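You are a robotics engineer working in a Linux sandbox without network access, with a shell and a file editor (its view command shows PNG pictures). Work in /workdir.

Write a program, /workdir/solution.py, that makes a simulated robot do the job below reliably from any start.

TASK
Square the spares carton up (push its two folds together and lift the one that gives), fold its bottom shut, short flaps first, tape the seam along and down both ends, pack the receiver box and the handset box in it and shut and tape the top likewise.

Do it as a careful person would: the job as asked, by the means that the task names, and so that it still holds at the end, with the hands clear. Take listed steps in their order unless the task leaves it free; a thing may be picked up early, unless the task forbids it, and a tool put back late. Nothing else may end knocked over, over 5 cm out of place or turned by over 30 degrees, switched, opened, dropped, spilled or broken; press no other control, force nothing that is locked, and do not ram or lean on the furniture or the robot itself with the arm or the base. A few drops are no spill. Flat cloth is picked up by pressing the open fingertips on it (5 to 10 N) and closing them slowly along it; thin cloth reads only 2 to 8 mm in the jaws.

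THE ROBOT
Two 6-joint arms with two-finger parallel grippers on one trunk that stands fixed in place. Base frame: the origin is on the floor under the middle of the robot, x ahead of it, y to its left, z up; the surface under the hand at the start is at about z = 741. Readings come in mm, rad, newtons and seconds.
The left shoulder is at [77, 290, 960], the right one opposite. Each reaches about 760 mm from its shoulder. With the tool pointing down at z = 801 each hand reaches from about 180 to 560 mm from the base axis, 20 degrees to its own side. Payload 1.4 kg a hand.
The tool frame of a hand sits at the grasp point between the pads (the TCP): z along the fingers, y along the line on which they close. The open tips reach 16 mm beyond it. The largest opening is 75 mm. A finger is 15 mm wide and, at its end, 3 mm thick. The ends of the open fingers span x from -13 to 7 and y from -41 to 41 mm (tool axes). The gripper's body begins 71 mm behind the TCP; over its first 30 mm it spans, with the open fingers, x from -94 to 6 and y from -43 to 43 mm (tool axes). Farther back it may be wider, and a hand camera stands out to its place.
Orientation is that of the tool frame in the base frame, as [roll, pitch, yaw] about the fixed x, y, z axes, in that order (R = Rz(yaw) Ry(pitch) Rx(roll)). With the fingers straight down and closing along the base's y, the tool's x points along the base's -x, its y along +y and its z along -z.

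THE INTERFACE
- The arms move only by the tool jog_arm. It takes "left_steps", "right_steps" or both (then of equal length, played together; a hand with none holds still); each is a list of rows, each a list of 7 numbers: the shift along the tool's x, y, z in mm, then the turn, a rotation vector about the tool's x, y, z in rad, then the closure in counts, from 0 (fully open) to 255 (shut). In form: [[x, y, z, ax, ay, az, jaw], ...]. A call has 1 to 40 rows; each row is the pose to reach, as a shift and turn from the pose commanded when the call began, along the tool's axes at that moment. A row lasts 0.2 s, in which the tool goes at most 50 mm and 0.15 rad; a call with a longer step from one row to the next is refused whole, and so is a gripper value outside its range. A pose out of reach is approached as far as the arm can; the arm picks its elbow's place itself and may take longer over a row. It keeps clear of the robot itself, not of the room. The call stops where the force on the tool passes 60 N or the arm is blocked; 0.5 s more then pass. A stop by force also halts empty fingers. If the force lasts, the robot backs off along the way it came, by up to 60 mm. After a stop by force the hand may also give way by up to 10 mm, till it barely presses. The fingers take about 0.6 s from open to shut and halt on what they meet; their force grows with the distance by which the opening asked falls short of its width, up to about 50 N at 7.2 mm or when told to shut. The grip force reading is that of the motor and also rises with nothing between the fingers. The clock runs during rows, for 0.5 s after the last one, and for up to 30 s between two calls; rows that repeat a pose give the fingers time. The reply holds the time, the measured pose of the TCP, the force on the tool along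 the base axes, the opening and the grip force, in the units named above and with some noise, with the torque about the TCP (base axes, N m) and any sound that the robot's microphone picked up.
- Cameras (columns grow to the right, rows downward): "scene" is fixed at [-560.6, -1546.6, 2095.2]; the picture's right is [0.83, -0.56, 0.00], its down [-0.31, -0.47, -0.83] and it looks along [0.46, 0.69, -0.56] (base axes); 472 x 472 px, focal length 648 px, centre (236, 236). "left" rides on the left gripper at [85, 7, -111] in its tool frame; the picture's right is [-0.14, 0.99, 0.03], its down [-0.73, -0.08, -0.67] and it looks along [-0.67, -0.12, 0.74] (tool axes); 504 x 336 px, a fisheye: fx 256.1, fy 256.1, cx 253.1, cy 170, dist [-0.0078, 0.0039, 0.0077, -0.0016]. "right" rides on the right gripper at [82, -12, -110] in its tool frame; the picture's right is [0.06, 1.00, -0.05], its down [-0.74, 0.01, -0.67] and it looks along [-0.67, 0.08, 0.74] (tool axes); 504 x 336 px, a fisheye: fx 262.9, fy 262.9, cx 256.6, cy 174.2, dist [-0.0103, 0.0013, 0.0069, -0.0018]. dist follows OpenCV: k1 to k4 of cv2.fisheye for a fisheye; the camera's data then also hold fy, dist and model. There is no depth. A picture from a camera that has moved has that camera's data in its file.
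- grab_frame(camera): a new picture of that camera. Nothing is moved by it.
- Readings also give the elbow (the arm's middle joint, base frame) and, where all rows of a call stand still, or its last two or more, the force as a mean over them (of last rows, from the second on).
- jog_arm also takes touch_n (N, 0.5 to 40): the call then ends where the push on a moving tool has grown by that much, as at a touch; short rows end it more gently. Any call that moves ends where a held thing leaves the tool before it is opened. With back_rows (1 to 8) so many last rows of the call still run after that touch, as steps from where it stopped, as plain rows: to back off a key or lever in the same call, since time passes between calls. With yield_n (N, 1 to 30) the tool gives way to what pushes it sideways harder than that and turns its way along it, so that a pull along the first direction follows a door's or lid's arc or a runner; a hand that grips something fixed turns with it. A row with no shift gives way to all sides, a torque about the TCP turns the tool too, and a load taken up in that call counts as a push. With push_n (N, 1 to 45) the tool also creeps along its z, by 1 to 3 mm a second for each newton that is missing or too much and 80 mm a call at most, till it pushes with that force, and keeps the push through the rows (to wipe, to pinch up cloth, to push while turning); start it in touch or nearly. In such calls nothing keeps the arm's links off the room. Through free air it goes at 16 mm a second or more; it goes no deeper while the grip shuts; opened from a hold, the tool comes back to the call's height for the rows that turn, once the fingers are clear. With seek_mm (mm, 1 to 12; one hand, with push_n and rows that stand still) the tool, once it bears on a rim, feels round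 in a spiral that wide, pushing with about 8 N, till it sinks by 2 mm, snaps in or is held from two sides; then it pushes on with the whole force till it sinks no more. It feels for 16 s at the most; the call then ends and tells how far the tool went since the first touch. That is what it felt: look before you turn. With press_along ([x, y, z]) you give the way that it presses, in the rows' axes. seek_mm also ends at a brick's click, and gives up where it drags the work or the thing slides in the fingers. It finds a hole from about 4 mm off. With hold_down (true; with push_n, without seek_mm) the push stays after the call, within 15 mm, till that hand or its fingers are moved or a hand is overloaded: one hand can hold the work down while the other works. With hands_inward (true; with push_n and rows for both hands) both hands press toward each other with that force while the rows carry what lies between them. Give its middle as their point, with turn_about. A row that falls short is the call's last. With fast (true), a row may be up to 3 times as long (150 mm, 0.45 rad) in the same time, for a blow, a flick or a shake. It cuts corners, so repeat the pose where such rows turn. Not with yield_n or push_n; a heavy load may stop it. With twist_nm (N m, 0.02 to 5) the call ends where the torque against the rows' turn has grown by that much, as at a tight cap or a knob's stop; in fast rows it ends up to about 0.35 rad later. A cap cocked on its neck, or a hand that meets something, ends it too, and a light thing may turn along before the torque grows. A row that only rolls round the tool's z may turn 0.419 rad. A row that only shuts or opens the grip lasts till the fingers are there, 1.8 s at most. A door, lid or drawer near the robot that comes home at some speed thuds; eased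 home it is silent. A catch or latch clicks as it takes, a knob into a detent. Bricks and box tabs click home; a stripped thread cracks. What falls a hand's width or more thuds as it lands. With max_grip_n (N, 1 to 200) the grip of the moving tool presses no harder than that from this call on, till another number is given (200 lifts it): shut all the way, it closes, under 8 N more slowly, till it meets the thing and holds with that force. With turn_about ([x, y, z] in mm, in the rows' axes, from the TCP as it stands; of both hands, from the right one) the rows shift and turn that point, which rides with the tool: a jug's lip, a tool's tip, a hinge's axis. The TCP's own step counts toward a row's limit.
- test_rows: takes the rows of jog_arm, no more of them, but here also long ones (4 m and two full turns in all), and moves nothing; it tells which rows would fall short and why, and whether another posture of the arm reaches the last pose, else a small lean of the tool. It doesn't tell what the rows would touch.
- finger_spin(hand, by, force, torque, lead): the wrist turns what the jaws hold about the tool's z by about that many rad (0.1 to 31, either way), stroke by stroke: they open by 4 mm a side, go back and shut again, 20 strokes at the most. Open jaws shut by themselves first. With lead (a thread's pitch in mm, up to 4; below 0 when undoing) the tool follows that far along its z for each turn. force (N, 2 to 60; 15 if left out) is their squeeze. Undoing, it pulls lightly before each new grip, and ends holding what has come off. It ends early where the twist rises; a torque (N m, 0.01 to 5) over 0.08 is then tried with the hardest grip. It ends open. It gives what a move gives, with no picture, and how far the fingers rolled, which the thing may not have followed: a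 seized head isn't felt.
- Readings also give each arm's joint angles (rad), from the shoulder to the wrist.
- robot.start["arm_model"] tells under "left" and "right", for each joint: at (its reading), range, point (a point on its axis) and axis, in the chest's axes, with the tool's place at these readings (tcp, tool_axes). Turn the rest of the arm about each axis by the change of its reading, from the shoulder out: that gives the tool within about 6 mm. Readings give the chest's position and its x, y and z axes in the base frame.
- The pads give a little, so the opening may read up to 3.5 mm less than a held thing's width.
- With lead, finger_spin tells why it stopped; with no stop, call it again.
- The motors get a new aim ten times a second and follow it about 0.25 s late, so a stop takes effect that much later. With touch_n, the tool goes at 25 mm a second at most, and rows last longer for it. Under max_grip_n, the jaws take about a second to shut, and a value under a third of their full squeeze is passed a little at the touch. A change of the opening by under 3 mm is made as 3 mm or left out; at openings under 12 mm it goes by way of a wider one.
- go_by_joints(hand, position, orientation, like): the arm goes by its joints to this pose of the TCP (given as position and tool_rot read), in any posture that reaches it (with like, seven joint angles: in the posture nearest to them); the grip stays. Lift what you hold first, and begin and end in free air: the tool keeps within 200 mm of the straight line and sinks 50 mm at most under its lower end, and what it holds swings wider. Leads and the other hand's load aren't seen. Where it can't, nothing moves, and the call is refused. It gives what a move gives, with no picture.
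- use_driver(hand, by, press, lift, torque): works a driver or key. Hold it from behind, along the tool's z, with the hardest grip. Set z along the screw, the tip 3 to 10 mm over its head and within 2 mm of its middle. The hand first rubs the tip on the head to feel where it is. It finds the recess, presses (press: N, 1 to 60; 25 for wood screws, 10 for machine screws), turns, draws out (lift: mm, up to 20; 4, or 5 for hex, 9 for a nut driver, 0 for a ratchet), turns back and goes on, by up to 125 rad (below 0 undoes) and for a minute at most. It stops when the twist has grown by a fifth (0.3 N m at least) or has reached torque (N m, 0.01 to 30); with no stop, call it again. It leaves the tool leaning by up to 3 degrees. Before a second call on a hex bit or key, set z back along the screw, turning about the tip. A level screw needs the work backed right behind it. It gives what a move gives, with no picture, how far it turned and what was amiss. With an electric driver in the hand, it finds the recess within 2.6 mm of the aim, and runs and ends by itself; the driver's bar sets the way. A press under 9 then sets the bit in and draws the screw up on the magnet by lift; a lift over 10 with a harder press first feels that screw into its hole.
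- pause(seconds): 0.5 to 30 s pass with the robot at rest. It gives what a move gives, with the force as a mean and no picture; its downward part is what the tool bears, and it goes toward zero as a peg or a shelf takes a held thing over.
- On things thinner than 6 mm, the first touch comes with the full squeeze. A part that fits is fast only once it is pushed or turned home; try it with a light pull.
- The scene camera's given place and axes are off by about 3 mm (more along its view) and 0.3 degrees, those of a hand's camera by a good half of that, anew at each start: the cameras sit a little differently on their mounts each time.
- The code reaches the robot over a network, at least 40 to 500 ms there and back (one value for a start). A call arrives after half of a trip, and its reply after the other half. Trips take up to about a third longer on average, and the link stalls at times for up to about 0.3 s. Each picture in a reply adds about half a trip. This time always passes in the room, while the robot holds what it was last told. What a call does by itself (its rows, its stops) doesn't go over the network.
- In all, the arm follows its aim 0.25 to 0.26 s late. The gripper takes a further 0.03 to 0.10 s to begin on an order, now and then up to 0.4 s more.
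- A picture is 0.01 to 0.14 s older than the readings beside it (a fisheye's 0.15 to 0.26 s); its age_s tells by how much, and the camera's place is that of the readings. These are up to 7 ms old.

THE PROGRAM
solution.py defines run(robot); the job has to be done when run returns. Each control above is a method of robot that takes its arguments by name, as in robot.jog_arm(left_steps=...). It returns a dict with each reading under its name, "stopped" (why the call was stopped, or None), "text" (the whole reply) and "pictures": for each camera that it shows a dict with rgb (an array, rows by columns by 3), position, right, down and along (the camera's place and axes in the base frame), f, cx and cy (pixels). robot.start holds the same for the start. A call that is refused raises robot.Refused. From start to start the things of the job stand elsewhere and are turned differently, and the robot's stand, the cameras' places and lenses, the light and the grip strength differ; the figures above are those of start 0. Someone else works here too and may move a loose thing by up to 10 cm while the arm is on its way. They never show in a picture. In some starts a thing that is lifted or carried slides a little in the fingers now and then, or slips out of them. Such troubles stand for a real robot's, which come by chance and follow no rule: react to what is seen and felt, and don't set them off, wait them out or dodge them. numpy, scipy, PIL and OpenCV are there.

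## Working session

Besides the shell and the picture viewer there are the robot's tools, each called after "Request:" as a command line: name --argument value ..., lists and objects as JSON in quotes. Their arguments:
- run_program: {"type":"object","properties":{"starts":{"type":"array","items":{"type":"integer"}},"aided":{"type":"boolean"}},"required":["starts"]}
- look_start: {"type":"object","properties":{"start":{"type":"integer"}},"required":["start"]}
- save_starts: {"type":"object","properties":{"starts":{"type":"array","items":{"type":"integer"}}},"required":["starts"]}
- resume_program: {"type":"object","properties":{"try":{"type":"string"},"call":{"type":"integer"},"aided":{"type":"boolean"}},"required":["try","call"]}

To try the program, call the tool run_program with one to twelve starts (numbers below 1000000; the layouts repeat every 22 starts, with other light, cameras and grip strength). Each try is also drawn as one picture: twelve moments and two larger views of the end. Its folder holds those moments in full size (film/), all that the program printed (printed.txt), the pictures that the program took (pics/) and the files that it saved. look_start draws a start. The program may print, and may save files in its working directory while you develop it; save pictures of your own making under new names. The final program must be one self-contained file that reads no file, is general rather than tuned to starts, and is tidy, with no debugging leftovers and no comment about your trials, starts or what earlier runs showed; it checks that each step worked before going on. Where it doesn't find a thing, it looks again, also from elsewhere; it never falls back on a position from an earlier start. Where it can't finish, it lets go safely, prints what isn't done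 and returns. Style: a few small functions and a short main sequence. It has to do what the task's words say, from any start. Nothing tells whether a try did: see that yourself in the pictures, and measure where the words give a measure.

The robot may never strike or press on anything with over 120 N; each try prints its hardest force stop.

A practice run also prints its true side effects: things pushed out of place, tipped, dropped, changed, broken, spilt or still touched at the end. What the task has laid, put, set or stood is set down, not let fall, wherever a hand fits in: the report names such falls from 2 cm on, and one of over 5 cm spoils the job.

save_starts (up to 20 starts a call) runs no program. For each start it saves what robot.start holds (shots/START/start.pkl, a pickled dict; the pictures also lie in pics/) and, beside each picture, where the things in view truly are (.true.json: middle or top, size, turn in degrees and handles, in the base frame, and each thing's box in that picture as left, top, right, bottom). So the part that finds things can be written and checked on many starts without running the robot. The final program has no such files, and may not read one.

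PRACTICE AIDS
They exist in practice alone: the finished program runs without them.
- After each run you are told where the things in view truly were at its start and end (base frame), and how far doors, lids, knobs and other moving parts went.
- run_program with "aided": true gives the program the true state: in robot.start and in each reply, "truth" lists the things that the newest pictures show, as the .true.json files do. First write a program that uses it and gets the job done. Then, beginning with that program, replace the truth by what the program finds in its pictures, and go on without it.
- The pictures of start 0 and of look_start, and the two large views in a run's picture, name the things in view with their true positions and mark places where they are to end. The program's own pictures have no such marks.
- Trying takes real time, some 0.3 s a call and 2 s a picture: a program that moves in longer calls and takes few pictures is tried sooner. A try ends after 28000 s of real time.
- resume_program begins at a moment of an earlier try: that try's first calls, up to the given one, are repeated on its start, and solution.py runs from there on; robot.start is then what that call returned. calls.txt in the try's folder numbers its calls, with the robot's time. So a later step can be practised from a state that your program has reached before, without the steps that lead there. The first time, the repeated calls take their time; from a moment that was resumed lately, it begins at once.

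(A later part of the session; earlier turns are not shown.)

View /workdir/v/a.png

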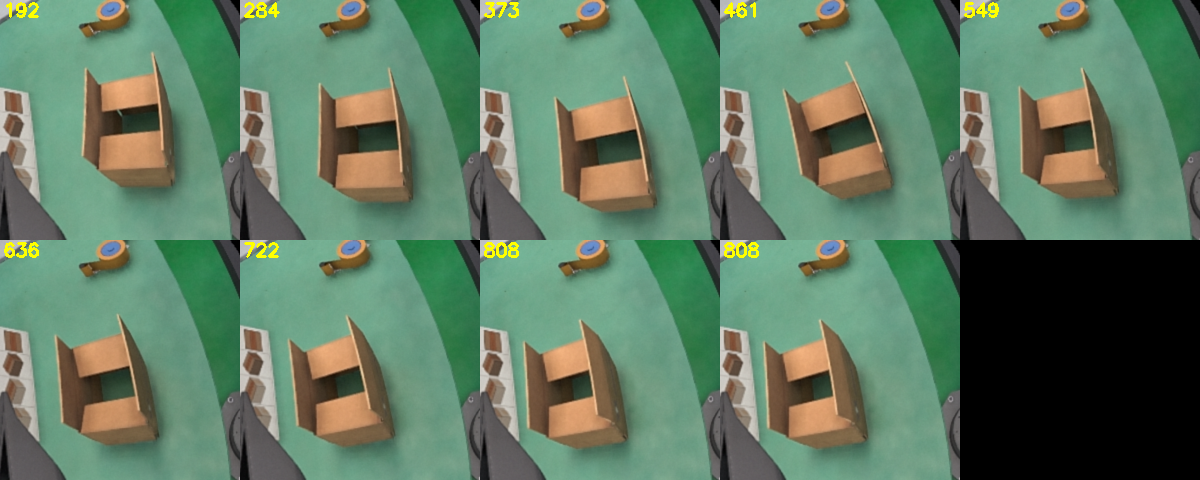

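```bash
cd /workdir && ls && ls dev && cmp solution.py dev/final_v4.py && wc -l solution.py && cat dev/job.py
```

```text
dev
pics
runs
shots
solution.py
start0
v
ALL22
PARTS
all.sh
ba.py
ba2.py
ba3.py
ba4.py
ba5.py
ba6.py
ba7.py
ba8.py
ba9.py
bak1
bak2
bak3
bak4
base0.py
build.py
cam.py
camerr.py
coll.py
dev.py
dry.py
ed.py
final.sh
final_v2.py
final_v3.py
final_v4.py
find.py
fits.sh
genposes.py
geo.py
go.sh
gun0.py
gunk.py
handle.py
job.py
job_old.py
kin.py
last.sh
last_logging.py
layouts.py
lib.py
log.txt
m.py
m_all.py
m_cal.py
m_inspect.py
m_long.py
m_square.py
m_tumble.py
mk.py
motion.py
motion_old.py
pic.py
plot.py
s.sh
see.py
sheet.py
show.sh
sum.sh
t.py
t1.py
t10.py
t11.py
t12.py
t13.py
t14.py
t15.py
t16.py
t17.py
t18.py
t19.py
t2.py
t20.py
t21.py
t22.py
t23.py
t24.py
t25.py
t26.py
t27.py
t28.py
t29.py
t3.py
t30.py
t31.py
t32.py
t33.py
t34.py
t35.py
t36.py
t37.py
t38.py
t39.py
t4.py
t40.py
t41.py
t42.py
t43.py
t44.py
t45.py
t46.py
t47.py
t48.py
t49.py
t5.py
t50.py
t51.py
t52.py
t53.py
t54.py
t55.py
t56.py
t57.py
t58.py
t59.py
t6.py
t60.py
t61.py
t62.py
t63.py
t7.py
t8.py
t9.py
tapek.py
u.sh
x1.py
zoom.py
1452 solution.py


WATCH = (10, 10, -35, 75, -55, -95), (25, 0, -30, 75, -65, -80)
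# The gun is turned nose down and back again close over the table, where a fall does least harm.
NOSE_DOWN = 36, 11, 34, -20, -59, 13
FLAT_SPOT, FOLDING_SPOT, TAPING_SPOT = (445, -50, -90), (510, -150, -45), (465, -85, -36)
TUMBLING_SPOT, PACKING_SPOT = (460, -20, -90), (458, 5, -90)
HAND_ON_GUN = pointing(180, -12)
BOTTOM_UP, UPRIGHT = 173, 104
TRIES = 8


def in_turn(steps):
    """The hands' paths through these steps, each of which gives an aim for each hand."""
    steps = list(steps)
    return {hand: [step[hand] for step in steps] for hand in steps[0]}


def work_spot(rig):
    """Where the carton stands between both hands, clear of the table's front edge."""
    edge = BENCH[(rig.top > 0) & (BENCH[..., 1] == 0)][0, 0]
    return np.clip(edge + 90, 460, 505), -10, -90


def tube(angle):
    """The carton lying on a long wall, with its end walls raised to this angle."""
    lean = 140 * np.array([np.cos(np.radians(angle)), 0, np.sin(np.radians(angle))])
    return [np.vstack([cuboid(206, 241, 6)[0] + share * lean - lean * X / 2 for share in (0, 1)])]


def on_flap(hinge, inward, angle, radius, gap):
    """A point over the outer face of a flap that is folded in by `angle`, and that face's normal."""
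    M = turn(np.cross(Z, inward), angle)
    return hinge + M @ (radius * Z - (4 + gap) * inward), -M @ inward


def standing(top, short, near, far):
    """The carton on end, with walls up to `top` and the short and the two long flaps folded in by these angles."""
    plates = cuboid(200, 140, 6) if top == UPRIGHT else []
    for inward, angle in ((X, short), (-X, short), (Y, near), (-Y, far)):
        hinge, across = (top - 5) * Z - inward * [99, 70, 0], np.cross(Z, inward) * [102, 71, 0]
        wall = [hinge - 4 * inward, hinge * (X + Y) - 4 * inward]
        for ends in (wall, [on_flap(hinge, inward, angle, radius, 0)[0] for radius in (0, 70)]):
            plates.append(np.vstack([ends + across, ends - across]))
    return plates


def see_carton(rig, *shape):
    """Locate the carton from above. Gives the sizes of `shape`."""
    for joints in WATCH:
        sizes = rig.carton.locate(look(rig, [joints]), (130, 130, 50), *shape)
        if sizes is not None:
            return sizes
    raise Trouble("the carton does not look as it should")


def see_flaps(rig, top, near=0, far=0, spread=10):
    return see_carton(rig, lambda *angles: standing(top, *angles), (25, near, far), (65, spread, spread))


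def against(hand, place, poses):
    """Aims that keep the open fingers at this corner or side of the carton through these poses, if within reach."""
    size = np.vstack([solid for solid in hand.rig.carton.solids if solid[:, 2].min() < 1]).max(0)
    corner, tall = place[:2].all(), size[2] > 60
    if corner:
        room, pitches = 6, (35, 20, 10) if tall else (0, 10, -10, 20, -20, 30, -30)
    else:
        room, pitches = (1, (35, 20, 10, 0, -10, -20)) if tall else (6, (20, 10, 0))
    for pitch, roll in itertools.product(pitches, (0, 180)):
        way, depth = [], (28 if corner else -7) - 0.6 * tall * (35 - pitch)
        for x, y, yaw in poses:
            inward = heading(yaw + bearing(-place))
            point = [x, y, hand.rig.table + max(2, size[2] - 40)] + turn(Z, yaw) @ (size * place)
            way.append(tip_at(point + depth * inward, pointing(bearing(inward), pitch, roll), 75, 2 * inward))
        if all(hand.room(aim) > room and hand.sign * unit(aim.push)[1] < -0.45 for aim in way):
            before, after = (aim.shifted(-22 * unit(aim.push), push=0 * Z) for aim in (way[0], way[-1]))
            return [before.shifted(80 * Z), before, *way, after, after.shifted(80 * Z)]


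def shove(rig, spot):
    """Slide the carton toward the spot between both hands, or else ahead of the one that reaches it."""
    carton = rig.carton
    start = carton.spot
    by = np.r_[spot[:2] - start[:2], wrap(spot[2] - start[2])]
    plans = [(rig.hands, [*by[:2], np.clip(by[2], -most, most)]) for most in (120, 80, 45, 30, 15)]
    plans.append(([rig.right if by[1] > 0 else rig.left], by * (X + Y) / 2))
    for (hands, step), place, end in itertools.product(plans, (X + Y, X - Y, Y, X), (1, -1)):
        ways = {hand: against(hand, end * hand.sign * place, np.linspace(start, start + step, 6)) for hand in hands}
        if all(ways.values()):
            rig.swing({hand: ways[hand][0] for hand in hands})
            rig.move(ways, 70)
            return carton.put_at(start + step)
    raise Trouble("the carton is out of reach")


def slide(rig, spot, *tolerances):
    for _ in range(8):
        see_carton(rig)
        if rig.carton.is_at(spot, *tolerances):
            return
        shove(rig, spot)
    raise Trouble("the carton does not slide")


def push_folds(rig, start):
    """Push the folds together, lift the one that gives, and work the creases past square so that they stay."""
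    left, right, carton = rig.left, rig.right, rig.carton
    u, origin = heading(carton.yaw), carton.at(-70 * heading(start)[0])

    def stop(along, push=0 * Z, up=0):
        return tip_at(origin + (along - 15) * u + up * Z, pointing(carton.yaw, 50, -90), 0, push)

    def fold(angle, out, up, push=0 * Z, finger=1):
        """The right hand astride the second fold: one finger behind it, the other (-1) over the top."""
        corner = origin + 87 * u + turn(np.cross(u, Z), angle) @ (140 * u)
        return tip_at(corner + out * u + up * Z, pointing(carton.yaw + 180, 22, 90), 70, push, (0, -35 * finger, 16))

    def squeeze(angle, up, force):
        return {left: stop(-102, 0.9 * force * u - (2 + 0.7 * force) * Z), right: fold(angle, -3, up, -force * u)}

    def gives(height):
        up = height
        for out in (30, 15, -8):
            rig.move({right: fold(start, out, up)}, 40)
            up += 0.7 * (fold(start, out, height).tip - right.now().tip)[2]
        way = [squeeze(*step) for step in ((start, up, 0), (start, up, 7), (8, 4, 18), (16, 0, 18), (30, -6, 12),
                                           (50, -10, 7)) if step[0] >= start]
        for done, step in enumerate(way):
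            rig.move(step, 40)
            if right.off() > 25:
                rig.move({right: [step[right].but(push=0 * Z) for step in way[done::-1]]}, 60)
                rig.move({**way[0], right: fold(start, 40, up + 6)})
                return False
        return True

    rig.swing({left: stop(-102, up=60), right: fold(start, 50, 60)})
    rig.move({left: stop(-102, -2 * Z), right: fold(start, 50, -2, -2 * Z)})
    if not start:
        origin[2] = right.now().tip[2]
    check(start > 50 or any(map(gives, [-4] if start else [7, 5, 9])), "the fold does not give")
    rig.move(in_turn(squeeze(max(angle, start), -10, 3.5) for angle in (70, 90, 108)), 40)
    rig.move({right: fold(108, -65, 4, -2 * u - 10 * Z, -1)}, 40)
    rig.move({left: stop(-210, up=15), right: fold(125, -65, 4, -8 * Z, -1)}, 60)
    rig.move({right: fold(136, -65, 4, -8 * Z, -1)}, 40, rest=10)
    rig.move({right: [fold(angle, -65, 4, finger=-1) for angle in (120, 105, 90)]}, 50)
    rig.move({left: stop(-220, up=150), right: right.aim.shifted(40 * u + 60 * Z)})


def square_up(rig):
    def angle():
        seen, = see_carton(rig, tube, [55], [53])
        return seen * (seen > 5)

    if angle() < 25:
        slide(rig, FLAT_SPOT)
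    push_folds(rig, angle())
    check(abs(angle() - 90) < 12, "the carton is not square")


def roll_over(rig, spot, depth, height, pivot, lift):
    """Pinch the end walls at `pivot` (ahead of the middle, above the table) and roll the carton over its far edge."""
    carton = rig.carton
    start, yaw = carton.at(0, depth / 2), carton.yaw
    carton.put_at(spot)
    end = carton.at(0, -height / 2)

    def tips(share, force=0, gap=0, up=0):
        slid = min(1, share / 0.8)
        way = yaw + slid * wrap(carton.yaw - yaw)
        edge, M = start + slid * (end - start) + up * Z, turn(Z, way) @ turn(X, -90 * share)
        # The right tip presses higher than the left, against the creases' pull toward flat.
        return {hand: tip_at(edge + M @ ([0, pivot[0] - depth / 2, pivot[1]] - hand.sign * np.array([104 + gap, 0, 6])),
                             pointing(way + 90 - 80 * hand.sign, 78, -hand.sign * (55 + 90 * share)),
                             0, force * hand.sign * heading(way)) for hand in rig.hands}

    rig.swing(tips(0, gap=80, up=130))
    rig.move(tips(0, gap=30))
    rig.move(tips(0), 50)
    rig.move(in_turn(tips(share, 6, up=4 * lift * share * (1 - share)) for share in np.linspace(0, 1, 10)), 60)
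    rig.move(in_turn([tips(1), tips(1, gap=30)]), 50)
    rig.move(tips(1, gap=80, up=80))


def tumble(rig, spot, depth, height, pivot, lift):
    """Give the carton, which is so deep and so high, a quarter turn away from the robot that ends at the spot."""
    def turned():
        return see_carton(rig, lambda share: cuboid(206, depth + share * (height - depth),
                                                    height + share * (depth - height)), [0.5], [0.5])[0] > 0.5

    if not turned():
        roll_over(rig, spot, depth, height, pivot, lift)
        check(turned(), "the carton has not rolled over")


def fold_short_flaps(rig, top):
    """Fold both short flaps in, then work each one well past level, so that it stays down."""
    carton = rig.carton

    def press(hand, angle, pitch, force=0, radius=50, gap=0):
        inward = hand.sign * heading(carton.yaw)
        point, normal = on_flap(carton.at(z=top - 6) - 100 * inward, inward, angle, radius, gap)
        return tip_at(point, pointing(bearing(inward) + 2, pitch), 56, -force * normal)

    def both(*args, **kwargs):
        return {hand: press(hand, *args, **kwargs) for hand in rig.hands}

    def overfold(hand, other):
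        rig.move({other: press(other, 100, 60, 5, 38)}, 60)
        rig.move({hand: [press(hand, 90, 10, 4), press(hand, 115, 0, 4), press(hand, 140, 0, 4)]}, 60)
        gave = hand.off() < 28
        rig.move({hand: hand.aim}, rest=48 * gave)
        rig.move({hand: [press(hand, 115, 0), press(hand, 95, 10), press(hand, 90, 38)]}, 60)
        rig.move({other: press(other, 90, 60, 0, 38)}, 60)
        return gave

    rig.swing(both(0, 74, radius=130, gap=65))
    rig.move(both(0, 74, radius=44, gap=55))
    rig.move(in_turn(both(angle, pitch, force, 54) for angle, pitch, force in (
        (-25, 74, 0), (0, 74, 0), (8, 74, 3), (15, 74, 5), (30, 63, 7), (65, 38, 6), (90, 38, 5))), 50)
    check(all(hand.off() < 55 for hand in rig.hands), "the short flaps are blocked")
    to_do = list(itertools.permutations(rig.hands))
    for _ in range(3):
        to_do = [hands for hands in to_do if not overfold(*hands)]
    rig.move({hand: hand.aim.shifted(40 * Z) for hand in rig.hands})
    rig.move(both(0, 60, radius=130, gap=20))
    check(not to_do, "the short flaps stick")


def fold_long_flap(rig, top, side):
    """Pinch the near (0) or far (1) flap at its left end and roll it in. Leaves the carton at the taping spot."""
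    left, carton = rig.left, rig.carton

    def pinch(angle, width=0, back=0, force=0):
        inward = heading(carton.yaw + 90 - 180 * side)
        M = turn(np.cross(Z, inward), angle)
        return Aim(carton.at(-91 - back, z=top - 4) - 72 * inward + M @ (54 * Z), M @ pointing(carton.yaw, 70),
                   width, -force * Z, 0 * Z)

    def gives(angle):
        rig.move({left: pinch(angle, force=10)}, 80)
        return left.off() < 26

    rig.swing({left: pinch(0, 36, 70).shifted(60 * Z)})
    rig.move({left: [pinch(0, 36, 55), pinch(0, 36)]})
    grasp(rig, left, 200)
    check(1.5 < left.width() < 7, "the long flap is not in the fingers")
    carton.put_at(FOLDING_SPOT)
    rig.move({left: pinch(0)})
    folded = all(map(gives, (0, 26, 52, 78)))
    rig.move({left: left.aim}, rest=39 * folded)
    angle = 45 * folded
    rig.move({left: pinch(angle)})
    carton.put_at(TAPING_SPOT if folded else work_spot(rig))
    rig.move({left: [pinch(angle), pinch(angle, 24)]}, rest=2)
    rig.move({left: [pinch(angle, 24, 55), pinch(angle, 24, 55).shifted(90 * Z)]})
    check(folded, "the long flap sticks")


def spread_long_flaps(rig, top):
    """Bend the long flaps outward a little, so that the short ones pass between them."""
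    carton = rig.carton

    def tips(along, aside, up, force=0):
        return {hand: tip_at(carton.at(-along * hand.sign, aside * hand.sign, top + up),
                             pointing(carton.yaw + 90 - 70 * hand.sign, 40), 0, force * hand.sign * heading(carton.yaw + 90))
                for hand in rig.hands}

    way = [tips(50, 50, 130), tips(25, 50, 52), tips(0, 66, 52)]
    rig.swing(way[0])
    rig.move(in_turn([*way[1:], tips(0, 75, 52, 3.5)]), 60, rest=5)
    rig.move(in_turn(way[::-1]), 60)


def fold_three_flaps(rig, top):
    if see_flaps(rig, top)[0] < -5:
        spread_long_flaps(rig, top)
        see_flaps(rig, top)
    fold_short_flaps(rig, top)
    check(see_flaps(rig, top)[0] > 20, "the short flaps do not stay down")
    fold_long_flap(rig, top, 0)


def fold_last_flap(rig, top):
    see_flaps(rig, top, 45)
    fold_long_flap(rig, top, 1)


def lay_tape(rig, top, seat):
    """Hold the long flaps down and roll one strip up the right end, along the seam and down the left end."""
    left, right, carton = rig.left, rig.right, rig.carton
    u, roller_from_grip = heading(carton.yaw), ROLLER - GUN_GRIP + 0.6 * seat

    def roller(along, up, lean, push=0 * Z):
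        """The gun with its roller here and its nose down, leaning back by `lean` against the way it goes."""
        R = turn(Z, carton.yaw) @ turn(Y, 90 + lean) @ turn(X, 90) @ HAND_ON_GUN
        return tip_at(carton.at(along, -4 * (along < -100), top + up), R, 0, push, roller_from_grip @ HAND_ON_GUN)

    def astride(up, width, push=0 * Z):
        return tip_at(carton.at(-60, z=top + up), pointing(carton.yaw, 30), width, push)

    def beside(up, push=0 * Z):
        return tip_at(carton.at(-8, 52, top + up), turn(u, -38) @ pointing(carton.yaw, 28), 0, push)

    def stroke(sound, *aims):
        rig.move({right: aims}, 45); tr(rig)
        check(sound in rig.heard and right.off() < 32, "the tape does not run as it should")
        rig.heard = ""

    rig.heard = ""
    rig.move({right: right.aim.shifted(50 * Z)})
    rig.swing({right: posture(right, NOSE_DOWN)})
    rig.swing({left: astride(85, 72), right: roller(150, -20, 8)})
    rig.move({left: [astride(36, 66), astride(20, 44, -10 * Z), astride(0, 36, -18 * Z)]}, 40)
    check(left.now().tip[2] < left.aim.tip[2] + 15, "the long flaps do not shut")
    slip = seat_of_gun(rig) - seat
    if np.linalg.norm(slip) > 3.2:
        lay_gun_down(rig)
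        raise Trouble("the tape gun has slipped in the fingers")
    roller_from_grip += 1.5 * slip * Z
    rig.move({right: [roller(135, -46, 8), roller(115, -46, 8)]}, 60)
    rig.move({left: astride(0, 36, 4 * u - 18 * Z), right: roller(115, -46, 8, -5 * u)}, 40)
    stroke("rip", roller(115, -6, 8, -5 * u))
    rig.move({left: astride(0, 36, -18 * Z), right: roller(120, -6, 8)}, 40)
    rig.move({right: [roller(120, 28, 8), roller(88, 28, 8), roller(88, 12, 8), roller(88, 12, 8, -6 * Z)]}, 40); tr(rig)
    stroke("rip", roller(20, 12, 8, -6 * Z))
    rig.move({left: [astride(0, 36), astride(20, 36), beside(20), beside(0), beside(0, -20 * Z)]}, 60)
    stroke("rip", roller(-40, 12, -25, -6 * Z), roller(-92, 12, -55, -5 * Z))
    rig.move({right: [roller(-92, 18, -55), roller(-130, 18, -55), roller(-130, -10, -55), roller(-115, -10, -55)]}, 40)
    rig.move({left: beside(0, -4 * u - 20 * Z), right: roller(-115, -10, -55, 5 * u)}, 40)
    stroke("rip", roller(-115, -42, -55, 5 * u))
    stroke("snap", roller(-115, -42, -35, 5 * u))
    rig.move({left: beside(0, -20 * Z), right: roller(-120, -42, -35)}, 40)
    rig.move({left: [beside(0), beside(80)], right: [roller(-145, -42, -35)] * 2}, 60)
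    rig.swing({left: posture(left, WATCH[0])})
    rig.move({right: [roller(-145, 60, -35), roller(150, 60, 8)]})


def lay_gun_down(rig):
    if rig.right.weight:
        rig.swing({rig.right: posture(rig.right, NOSE_DOWN)})
        put(rig, rig.right, rig.right.taken_at)


def seat_of_gun(rig):
    """How far, in its own axes, the hub inside the held gun's brown roll is from where the grip should put it."""
    aim, hub = rig.right.now(), HUB - GUN_GRIP
    seat, clarity = fit([View(rig.right)], lambda view: -rig.colours.card(view),
                        lambda *off: [aim.p + (hub + off) @ HAND_ON_GUN @ aim.R.T], (0, 0, 0), (25, 6, 15))
    check(clarity > 0.6 and (abs(seat) < (20, 5, 13)).all(), "the tape gun sits badly in the fingers")
    return seat


def warmth(rig, hands, grid):
    return mosaic(list(map(View, hands)), lambda view: rig.colours.of(view)[2], grid)


def is_taped(rig, top):
    """Whether the whole seam looks warmer than the card beside it. One camera will do, since tape can glare."""
    grid = np.array([[rig.carton.at(along, aside, top) for along in range(-84, 85, 12)] for aside in (0, -50, 50)])
    return np.fmax(*([1, -0.5, -0.5] @ warmth(rig, [hand], grid) for hand in rig.hands)).min() > 0.1


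def tape(rig, top):
    gun, right = rig.gun, rig.right
    move_gun(rig, GUN_SPOT)
    see_flaps(rig, top, 62, 62, 28)
    slide(rig, TAPING_SPOT)
    take(rig, right, gun, lambda: Aim(gun.at(*GUN_GRIP), turn(Z, gun.yaw) @ HAND_ON_GUN, 75, at=0 * Z))
    seat = seat_of_gun(rig)
    see_carton(rig)
    check(rig.carton.is_at(TAPING_SPOT, 40, 12), "the carton has moved")
    lay_tape(rig, top, seat)
    attempt(rig, lay_gun_down)
    check(see_flaps(rig, top, 62, 62, 28)[2] > 70 and is_taped(rig, top), "the tape does not hold")


def spread_short_flaps(rig):
    """Bend the short flaps outward, so that a hand fits into the carton."""
    carton = rig.carton

    def tips(along, up, force=0):
        return {hand: tip_at(carton.at(-along * hand.sign, 0, UPRIGHT + up), pointing(carton.yaw + 90 - 90 * hand.sign, 40),
                             50, -force * (Z + hand.sign * heading(carton.yaw))) for hand in rig.hands}

    see_flaps(rig, UPRIGHT)
    rig.swing(tips(70, 110))
    rig.move(in_turn([tips(70, 45), tips(110, 38, 2), tips(140, 15, 3)]), 60, rest=5)
    rig.move(in_turn([tips(110, 50), tips(110, 110)]))
    check(see_flaps(rig, UPRIGHT)[0] < -15, "the short flaps do not stay spread")


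def lay_in(rig, box, side):
    """Lay the box along the near (-1) or the far (1) wall, with the hand leaning away from that wall."""
    left, carton = rig.left, rig.carton

    def grip():
        return Aim(box.at(z=30), pointing(wrap(box.yaw, 180), 10), 75, at=0 * Z)

    def inside(up, aside, width=0):
        R = turn(heading(carton.yaw), 15 * side * aside) @ pointing(carton.yaw, 10)
        return Aim(carton.at(10, 44 * side * aside, up), R, width, at=0 * Z)

    if left.room(grip()) < 8:
        park(rig, box, BESIDE_WORK)
    take(rig, left, box, grip)
    rig.move({left: left.aim.shifted(210 * Z)})
    see_carton(rig)
    way = (240, 0), (100, 0), (88, 1), (39, 1)
    rig.swing({left: inside(*way[0])})
    for done, step in enumerate(way[1:]):
        rig.move({left: inside(*step)}, 60)
        if left.off() > 19:
            rig.move({left: [inside(*step) for step in way[done::-1]]}, 60)
            raise Trouble(f"the {box.name} does not go in")
    left.weight, width = 0, left.width() + 8
    rig.move({left: inside(39, 1, width)}, rest=3)
    rig.move({left: [inside(*step, width) for step in way[-2::-1]]}, 60)


def boxes_inside(rig):
    """How many boxes the open carton holds, by the share of its floor that is not brown."""
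    see_carton(rig)
    grid = np.array([[rig.carton.at(along, aside, 40) for along in range(-88, 89, 4)] for aside in range(-44, 57, 4)])
    return round(3 * (warmth(rig, rig.hands, grid) < 0.75).mean())


def pack(rig, box):
    before = rig.boxes.index(box)
    if boxes_inside(rig) <= before:
        lay_in(rig, box, 2 * before - 1)
        check(boxes_inside(rig) > before, f"the {box.name} is not in the carton")
    rig.things.remove(box)


def attempt(rig, step, *details):
    """Do a step. After trouble, let go, look round and try it again."""
    for tried in range(TRIES):
        try:
            if tried:
                let_go(rig)
                look_round(rig)
            return step(rig, *details)
        except Trouble as trouble:
            print(f"Trouble: {trouble}.")
    raise Trouble("a step keeps failing")


def make_room(rig):
    attempt(rig, find_things)
    for box in sorted(rig.boxes, key=lambda box: np.linalg.norm(box.p - rig.left.shoulder[0])):
        attempt(rig, park, box, PARKING)
    attempt(rig, slide, FLAT_SPOT)
    attempt(rig, move_gun, GUN_SPOT)


def erect(rig):
    attempt(rig, square_up)
    attempt(rig, tumble, work_spot(rig), 241, 146, (-44, 80), 4)


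def seal(rig, top):
    for step in (fold_three_flaps, fold_last_flap, tape):
        attempt(rig, step, top)


def fill(rig):
    attempt(rig, slide, TUMBLING_SPOT)
    attempt(rig, tumble, PACKING_SPOT, 146, 174, (-52, 140), 11)
    attempt(rig, tumble, PACKING_SPOT, 174, 146, (-8, 88), 10)
    attempt(rig, slide, PACKING_SPOT, 40, 15)
    attempt(rig, spread_short_flaps)
    for box in rig.boxes:
        attempt(rig, pack, box)


def tidy_up(rig):
    attempt(rig, move_gun, rig.gun.home)
    rig.swing({hand: posture(hand, ASIDE) for hand in rig.hands})


JOB = {"making room": make_room,
       "squaring the carton up": erect,
       "shutting and taping the bottom": lambda rig: seal(rig, BOTTOM_UP),
       "packing the boxes": fill,
       "shutting and taping the top": lambda rig: seal(rig, UPRIGHT),
       "putting the tape gun back": tidy_up}


def run(robot):
    rig, to_do = Rig(robot), list(JOB)
    try:
        while to_do:
            JOB[to_do[0]](rig)
            to_do.pop(0)
        print("The carton is packed and taped.")
    except (Trouble, robot.Refused) as trouble:
        print(f"Giving up: {trouble}. Not done: {', '.join(to_do)}.")
        with contextlib.suppress(Trouble, robot.Refused):
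            let_go(rig)
```

```bash
cd /workdir && cat dev/motion.py dev/geo.py
```

```text
class Trouble(Exception):
    """A step did not work."""


def check(holds, trouble):
    if not holds:
        raise Trouble(trouble)


class Aim:
    """Where a hand is to be, how wide its jaws are, and with what force it pushes at a point of the tool."""

    def __init__(self, p, R, width, push=(0, 0, 0), at=(0, 0, 16)):
        self.p, self.R, self.width = np.array(p, float), R, width
        self.push, self.at = np.array(push, float), np.array(at, float)

    def but(self, **changes):
        return Aim(**{**vars(self), **changes})

    def shifted(self, by, **changes):
        return self.but(p=self.p + by, **changes)

    def back(self, mm, **changes):
        return self.shifted(-mm * self.R[:, 2], **changes)

    def toward(self, other, share):
        R = self.R @ spin(share * rotvec(self.R.T @ other.R))
        tip = self.p + self.R @ other.at
        return tip_at(tip + share * (other.tip - tip), R, self.width + share * (other.width - self.width),
                      self.push + share * (other.push - self.push), other.at)

    @property
    def tip(self):
        return self.p + self.R @ self.at


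def tip_at(point, R, width=0, push=(0, 0, 0), at=(0, 0, 16)):
    return Aim(point - R @ at, R, width, push, at)


def give(shoulder, joints, point, force):
    """How far (deg) the soft joints must be led ahead for the arm to exert this force at this point."""
    frames = links(shoulder, joints)
    axes = np.array([R @ axis for (_, R), axis in zip(frames, JOINT_AXES)])
    moments = np.cross(point - np.array([p for p, _ in frames]), force)
    return np.degrees((axes * moments).sum(1) / JOINT_STIFFNESS)


class Hand:
    """One arm. Aims are true poses: the errors of the joints' readings are allowed for here."""

    def __init__(self, rig, side):
        self.rig, self.side, self.sign = rig, side, 1 if side == "left" else -1
        self.shoulder = SHOULDER[side]
        self.zero, self.mount, self.trend = np.zeros(6), np.zeros(6), np.zeros(6)
        self.weight, self.weight_at, self.taken_at = 0.0, np.zeros(3), None
        self.commanded = self.reading()
        self.aim = Aim(*self.commanded, self.width())

    def reading(self):
        state = self.rig.state
        R = Rotation.from_euler("xyz", state[self.side + "_tool_rot"]).as_matrix()
        return np.array(state[self.side + "_position"]), R

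    def width(self):
        return self.rig.state[self.side + "_grip_width"]

    def joints(self, aim):
        return inverse(self.shoulder, aim.p, aim.R)[0]

    def room(self, aim):
        """The least room that the joints have to their limits (deg), or the hand to the trunk (mm), at this aim."""
        joints, beyond = inverse(self.shoulder, aim.p, aim.R)
        clear = (aim.p + HAND_BULGES @ aim.R.T - TRUNK_EDGE).max(1).min()
        return min(((joints - self.zero - JOINT_LIMITS.T) * [[1], [-1]]).min() - beyond, clear)

    def load(self, joints, aim):
        return (give(self.shoulder, joints, aim.tip, aim.push)
                + give(self.shoulder, joints, aim.p + aim.R @ self.weight_at, self.weight * Z))

    def slack(self, joints, aim):
        """By how much (deg) bending and play keep the joints behind their motors."""
        sag = JOINT_SAG * give(self.shoulder, joints, aim.p + aim.R @ HAND_MIDDLE, Z)
        return sag + JOINT_BENDING * self.load(joints, aim) + JOINT_PLAY * self.trend

    def true_joints(self, p, R):
        """The joint angles that go with a reading of the tool's pose."""
        joints = inverse(SHOULDER[self.side], p, R)[0] + self.zero
        return joints - self.slack(joints, self.aim.but(p=p, R=R))

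    def joints_now(self):
        return self.true_joints(*self.reading())

    def now(self):
        p, R = forward(self.shoulder, self.joints_now())
        return self.aim.but(p=p, R=R)

    def off(self):
        return np.linalg.norm(self.now().tip - self.aim.tip)

    def eased(self, aim, room=4):
        """The aim, leant about its tip by as little as gives the joints this much room."""
        for _ in range(30):
            if self.room(aim) >= room:
                break
            leans = [turn(unit(np.subtract(axis, 1)), 2) @ aim.R for axis in np.ndindex(3, 3, 3) if axis != (1, 1, 1)]
            aim = max((aim.but(p=aim.tip - R @ aim.at, R=R) for R in leans), key=self.room)
        return aim

    def command(self, aim):
        if self.room(aim) < 0:
            raise Trouble(f"the {self.side} hand cannot reach {aim.tip.round()} {self.joints(aim).round()}")
        joints = self.joints(aim)
        load = self.load(joints, aim)
        joints = joints - self.zero + self.slack(joints, aim) + load + self.trend * (JOINT_LAG + 0.05 * abs(load))
        return forward(SHOULDER[self.side], np.clip(joints, JOINT_LIMITS[:, 0] + 1, JOINT_LIMITS[:, 1] - 1))

    def rows(self, aims):
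        """The rows of one call that lead the hand through these aims."""
        (p0, R0), rows = self.commanded, []
        for aim in aims:
            self.trend = (self.trend + (5 * (self.joints(aim) - self.joints(self.aim))).clip(-1, 1)).clip(-1, 1)
            (p, R), (to_p, to_R), self.aim = self.commanded, self.command(aim), aim
            step = np.array([to_p - p, rotvec(R.T @ to_R)])
            step /= max(1, *np.linalg.norm(step, axis=1) / ROW_LIMITS)
            p, R = self.commanded = p + step[0], R @ spin(step[1])
            jaw = int(np.clip(round(255 * (1 - aim.width / 75)), 0, 255))
            rows.append([*(R0.T @ (p - p0)).tolist(), *rotvec(R0.T @ R).tolist(), jaw])
        return rows

    def anchor(self):
        """Command the pose that the hand has, so that the rows have a known origin."""
        self.aim = self.now().but(push=0 * Z)
        p, R = self.commanded = self.reading()
        self.rig.state = self.rig.robot.go_by_joints(
            hand=self.side, position=p.tolist(), orientation=Rotation.from_matrix(R).as_euler("xyz").tolist())


class Rig:
    """Both arms, and what is known of the bench."""

    def __init__(self, robot):
        self.robot, self.state, self.heard, self.things = robot, robot.start, "", []
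        self.hands = self.left, self.right = Hand(self, "left"), Hand(self, "right")

    def play(self, tracks, **options):
        """Send one row for each aim of the tracks, which are of equal length."""
        for first in range(0, len(next(iter(tracks.values()))), 40):
            rows = {hand.side + "_steps": hand.rows(aims[first:first + 40]) for hand, aims in tracks.items()}
            self.state = self.robot.jog_arm(**rows, **options)
            self.heard += self.state["text"].partition("heard:")[2].partition("\n")[0]
            stop = self.state["stopped"]
            if stop or "short" in self.state["text"]:
                for hand in self.hands:
                    hand.anchor()
                raise Trouble(stop or "a move fell short")

    def move(self, paths, speed=100, rest=0):
        """Lead each hand through its aims (lists of equal length) in straight lines, at `speed` mm/s."""
        paths = {hand: [hand.aim, *map(hand.eased, np.ravel(way))] for hand, way in paths.items()}
        tracks = {hand: [] for hand in paths}
        for leg in range(1, len(next(iter(paths.values())))):
            count = 1
            for hand, way in paths.items():
                (p0, R0), (p1, R1) = hand.command(way[leg - 1]), hand.command(way[leg])
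                length = max(np.linalg.norm(p1 - p0), 280 * np.linalg.norm(rotvec(R0.T @ R1)))
                count = max(count, int(np.ceil(length / min(0.2 * speed, 32))))
            for hand, way in paths.items():
                tracks[hand] += [hand.eased(way[leg - 1].toward(way[leg], (i + 1) / count), 0) for i in range(count)]
        self.play({hand: track + track[-1:] * rest for hand, track in tracks.items()})

    def swing(self, aims, speed=160, rest=0):
        """Go to these aims through free air by turning each joint evenly."""
        paths = {hand: [] for hand in aims}
        for hand, aim in aims.items():
            start, end = hand.joints(hand.aim), hand.joints(hand.eased(aim))
            for share in (0.25, 0.5, 0.75):
                p, R = forward(hand.shoulder, start + share * (end - start))
                paths[hand].append(hand.aim.toward(aim, share).but(p=p, R=R))
            paths[hand].append(aim)
        self.move(paths, speed, rest)
"""Square up the spares carton, shut and tape its bottom, pack two boxes in it, and shut and tape its top.

The parts, in order: geometry, the arms, the cameras, finding things, carrying them, and the steps of the job.
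Lengths are in mm, angles in degrees and forces in N.
"""
import contextlib
import itertools

import cv2
import numpy as np
from scipy.optimize import differential_evolution
from scipy.sparse import coo_matrix
from scipy.sparse.csgraph import connected_components
from scipy.spatial.transform import Rotation

X, Y, Z = np.eye(3)


def unit(v):
    return np.asarray(v, float) / np.linalg.norm(v, axis=-1, keepdims=True)


def heading(deg):
    return np.array([np.cos(np.radians(deg)), np.sin(np.radians(deg)), 0.0])


def bearing(v):
    return np.degrees(np.arctan2(v[1], v[0]))


def wrap(deg, period=360):
    return (deg + period / 2) % period - period / 2


def spin(vector):
    """Rotation matrix of a rotation vector (rad)."""
    angle = np.linalg.norm(vector)
    x, y, z = np.asarray(vector) / max(angle, 1e-12)
    k = np.array([[0, -z, y], [z, 0, -x], [-y, x, 0]])
    return np.eye(3) + np.sin(angle) * k + (1 - np.cos(angle)) * k @ k


def turn(axis, deg):
    return spin(np.radians(deg) * np.asarray(axis))


def rotvec(matrix):
    return Rotation.from_matrix(matrix).as_rotvec()


def tool_axes(fingers, closing):
    """Tool orientation with z along `fingers` and y as near to `closing` as can be."""
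    z = unit(fingers)
    x = unit(np.cross(closing, z))
    return np.c_[x, np.cross(z, x), z]


def pointing(yaw, pitch=0, roll=0):
    """Fingers raised by `pitch` from straight down toward `yaw`, then rolled about themselves."""
    return turn(Z, yaw) @ turn(Y, -pitch) @ np.diag([-1.0, 1, -1]) @ turn(Z, roll)


SHOULDER = {"left": (np.array([60.0, 300, 960]), np.eye(3)), "right": (np.array([60.0, -300, 960]), np.eye(3))}
UPPER_ARM, FOREARM, WRIST_LINK = np.array([0, 0, 264.0]), np.array([245.0, 0, 60]), 74.0
WRIST_IN_TOOL = np.array([-44.0, 0, -166.3])
TOOL_ON_FLANGE = np.array([[0, 0, 1.0], [0, 1, 0], [-1, 0, 0]])
JOINT_LIMITS = np.array([[-140, 140], [-88, 118], [-70, 85], [-88, 88], [-88, 88], [-118, 118]])
JOINT_AXES = (Z, Y, Y, Y, Z, X)
JOINT_STIFFNESS = np.array([80e3, 80e3, 80e3, 10e3, 10e3, 10e3])
JOINT_LAG = np.array([0.22, 0.55, 0.5, 0.45, 0.4, 0.3])
JOINT_PLAY = np.array([0.19, 0.03, 0.01, 0.01, 0.04, 0.02])
JOINT_BENDING = 0.07
ROW_LIMITS = 48, 0.14
HAND_BULGES, TRUNK_EDGE = np.array([[85, 0, -111], [-110, 0, -150]]), np.array([170, np.inf, 925])
JOINT_SAG, HAND_MIDDLE = np.array([0, 1.5, 0.42, 0.45, 1.0, 0.35]), np.array([-30.0, 0, -100])


def links(shoulder, joints):
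    """Origins and orientations of the six links at these joint angles (deg)."""
    offsets = (0 * X, 20 * X, UPPER_ARM, FOREARM, WRIST_LINK * X, 0 * X)
    (p, R), out = shoulder, []
    for offset, axis, angle in zip(offsets, JOINT_AXES, joints):
        p, R = p + R @ offset, R @ turn(axis, angle)
        out.append((p, R))
    return out


def forward(shoulder, joints):
    p, R = links(shoulder, joints)[-1]
    R = R @ TOOL_ON_FLANGE
    return p - R @ WRIST_IN_TOOL, R


def inverse(shoulder, p, R):
    """Joint angles (deg) for a tool pose, and by how much (mm) it is out of reach."""
    wrist = (p + R @ WRIST_IN_TOOL - shoulder[0]) @ shoulder[1]
    swing = bearing(wrist)
    M = turn(Z, -swing) @ shoulder[1].T @ R @ TOOL_ON_FLANGE.T
    pitch = np.arctan2(-M[2, 0], M[0, 0])
    yaw, roll = np.arcsin(np.clip(M[1, 0], -1, 1)), np.arctan2(-M[1, 2], M[1, 1])
    out = np.hypot(*wrist[:2]) - 20 - WRIST_LINK * np.cos(pitch)
    up = wrist[2] + WRIST_LINK * np.sin(pitch)
    a, b, c = UPPER_ARM[2], np.linalg.norm(FOREARM), np.hypot(out, up)
    bend = np.arccos(np.clip((c * c - a * a - b * b) / (2 * a * b), -1, 1))
    lift = np.arctan2(out, up) - np.arctan2(b * np.sin(bend), a + b * np.cos(bend))
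    elbow = bend - np.arctan2(FOREARM[0], FOREARM[2])
    return np.r_[swing, np.degrees([lift, elbow, pitch - lift - elbow, yaw, roll])], max(0, c - a - b)
```

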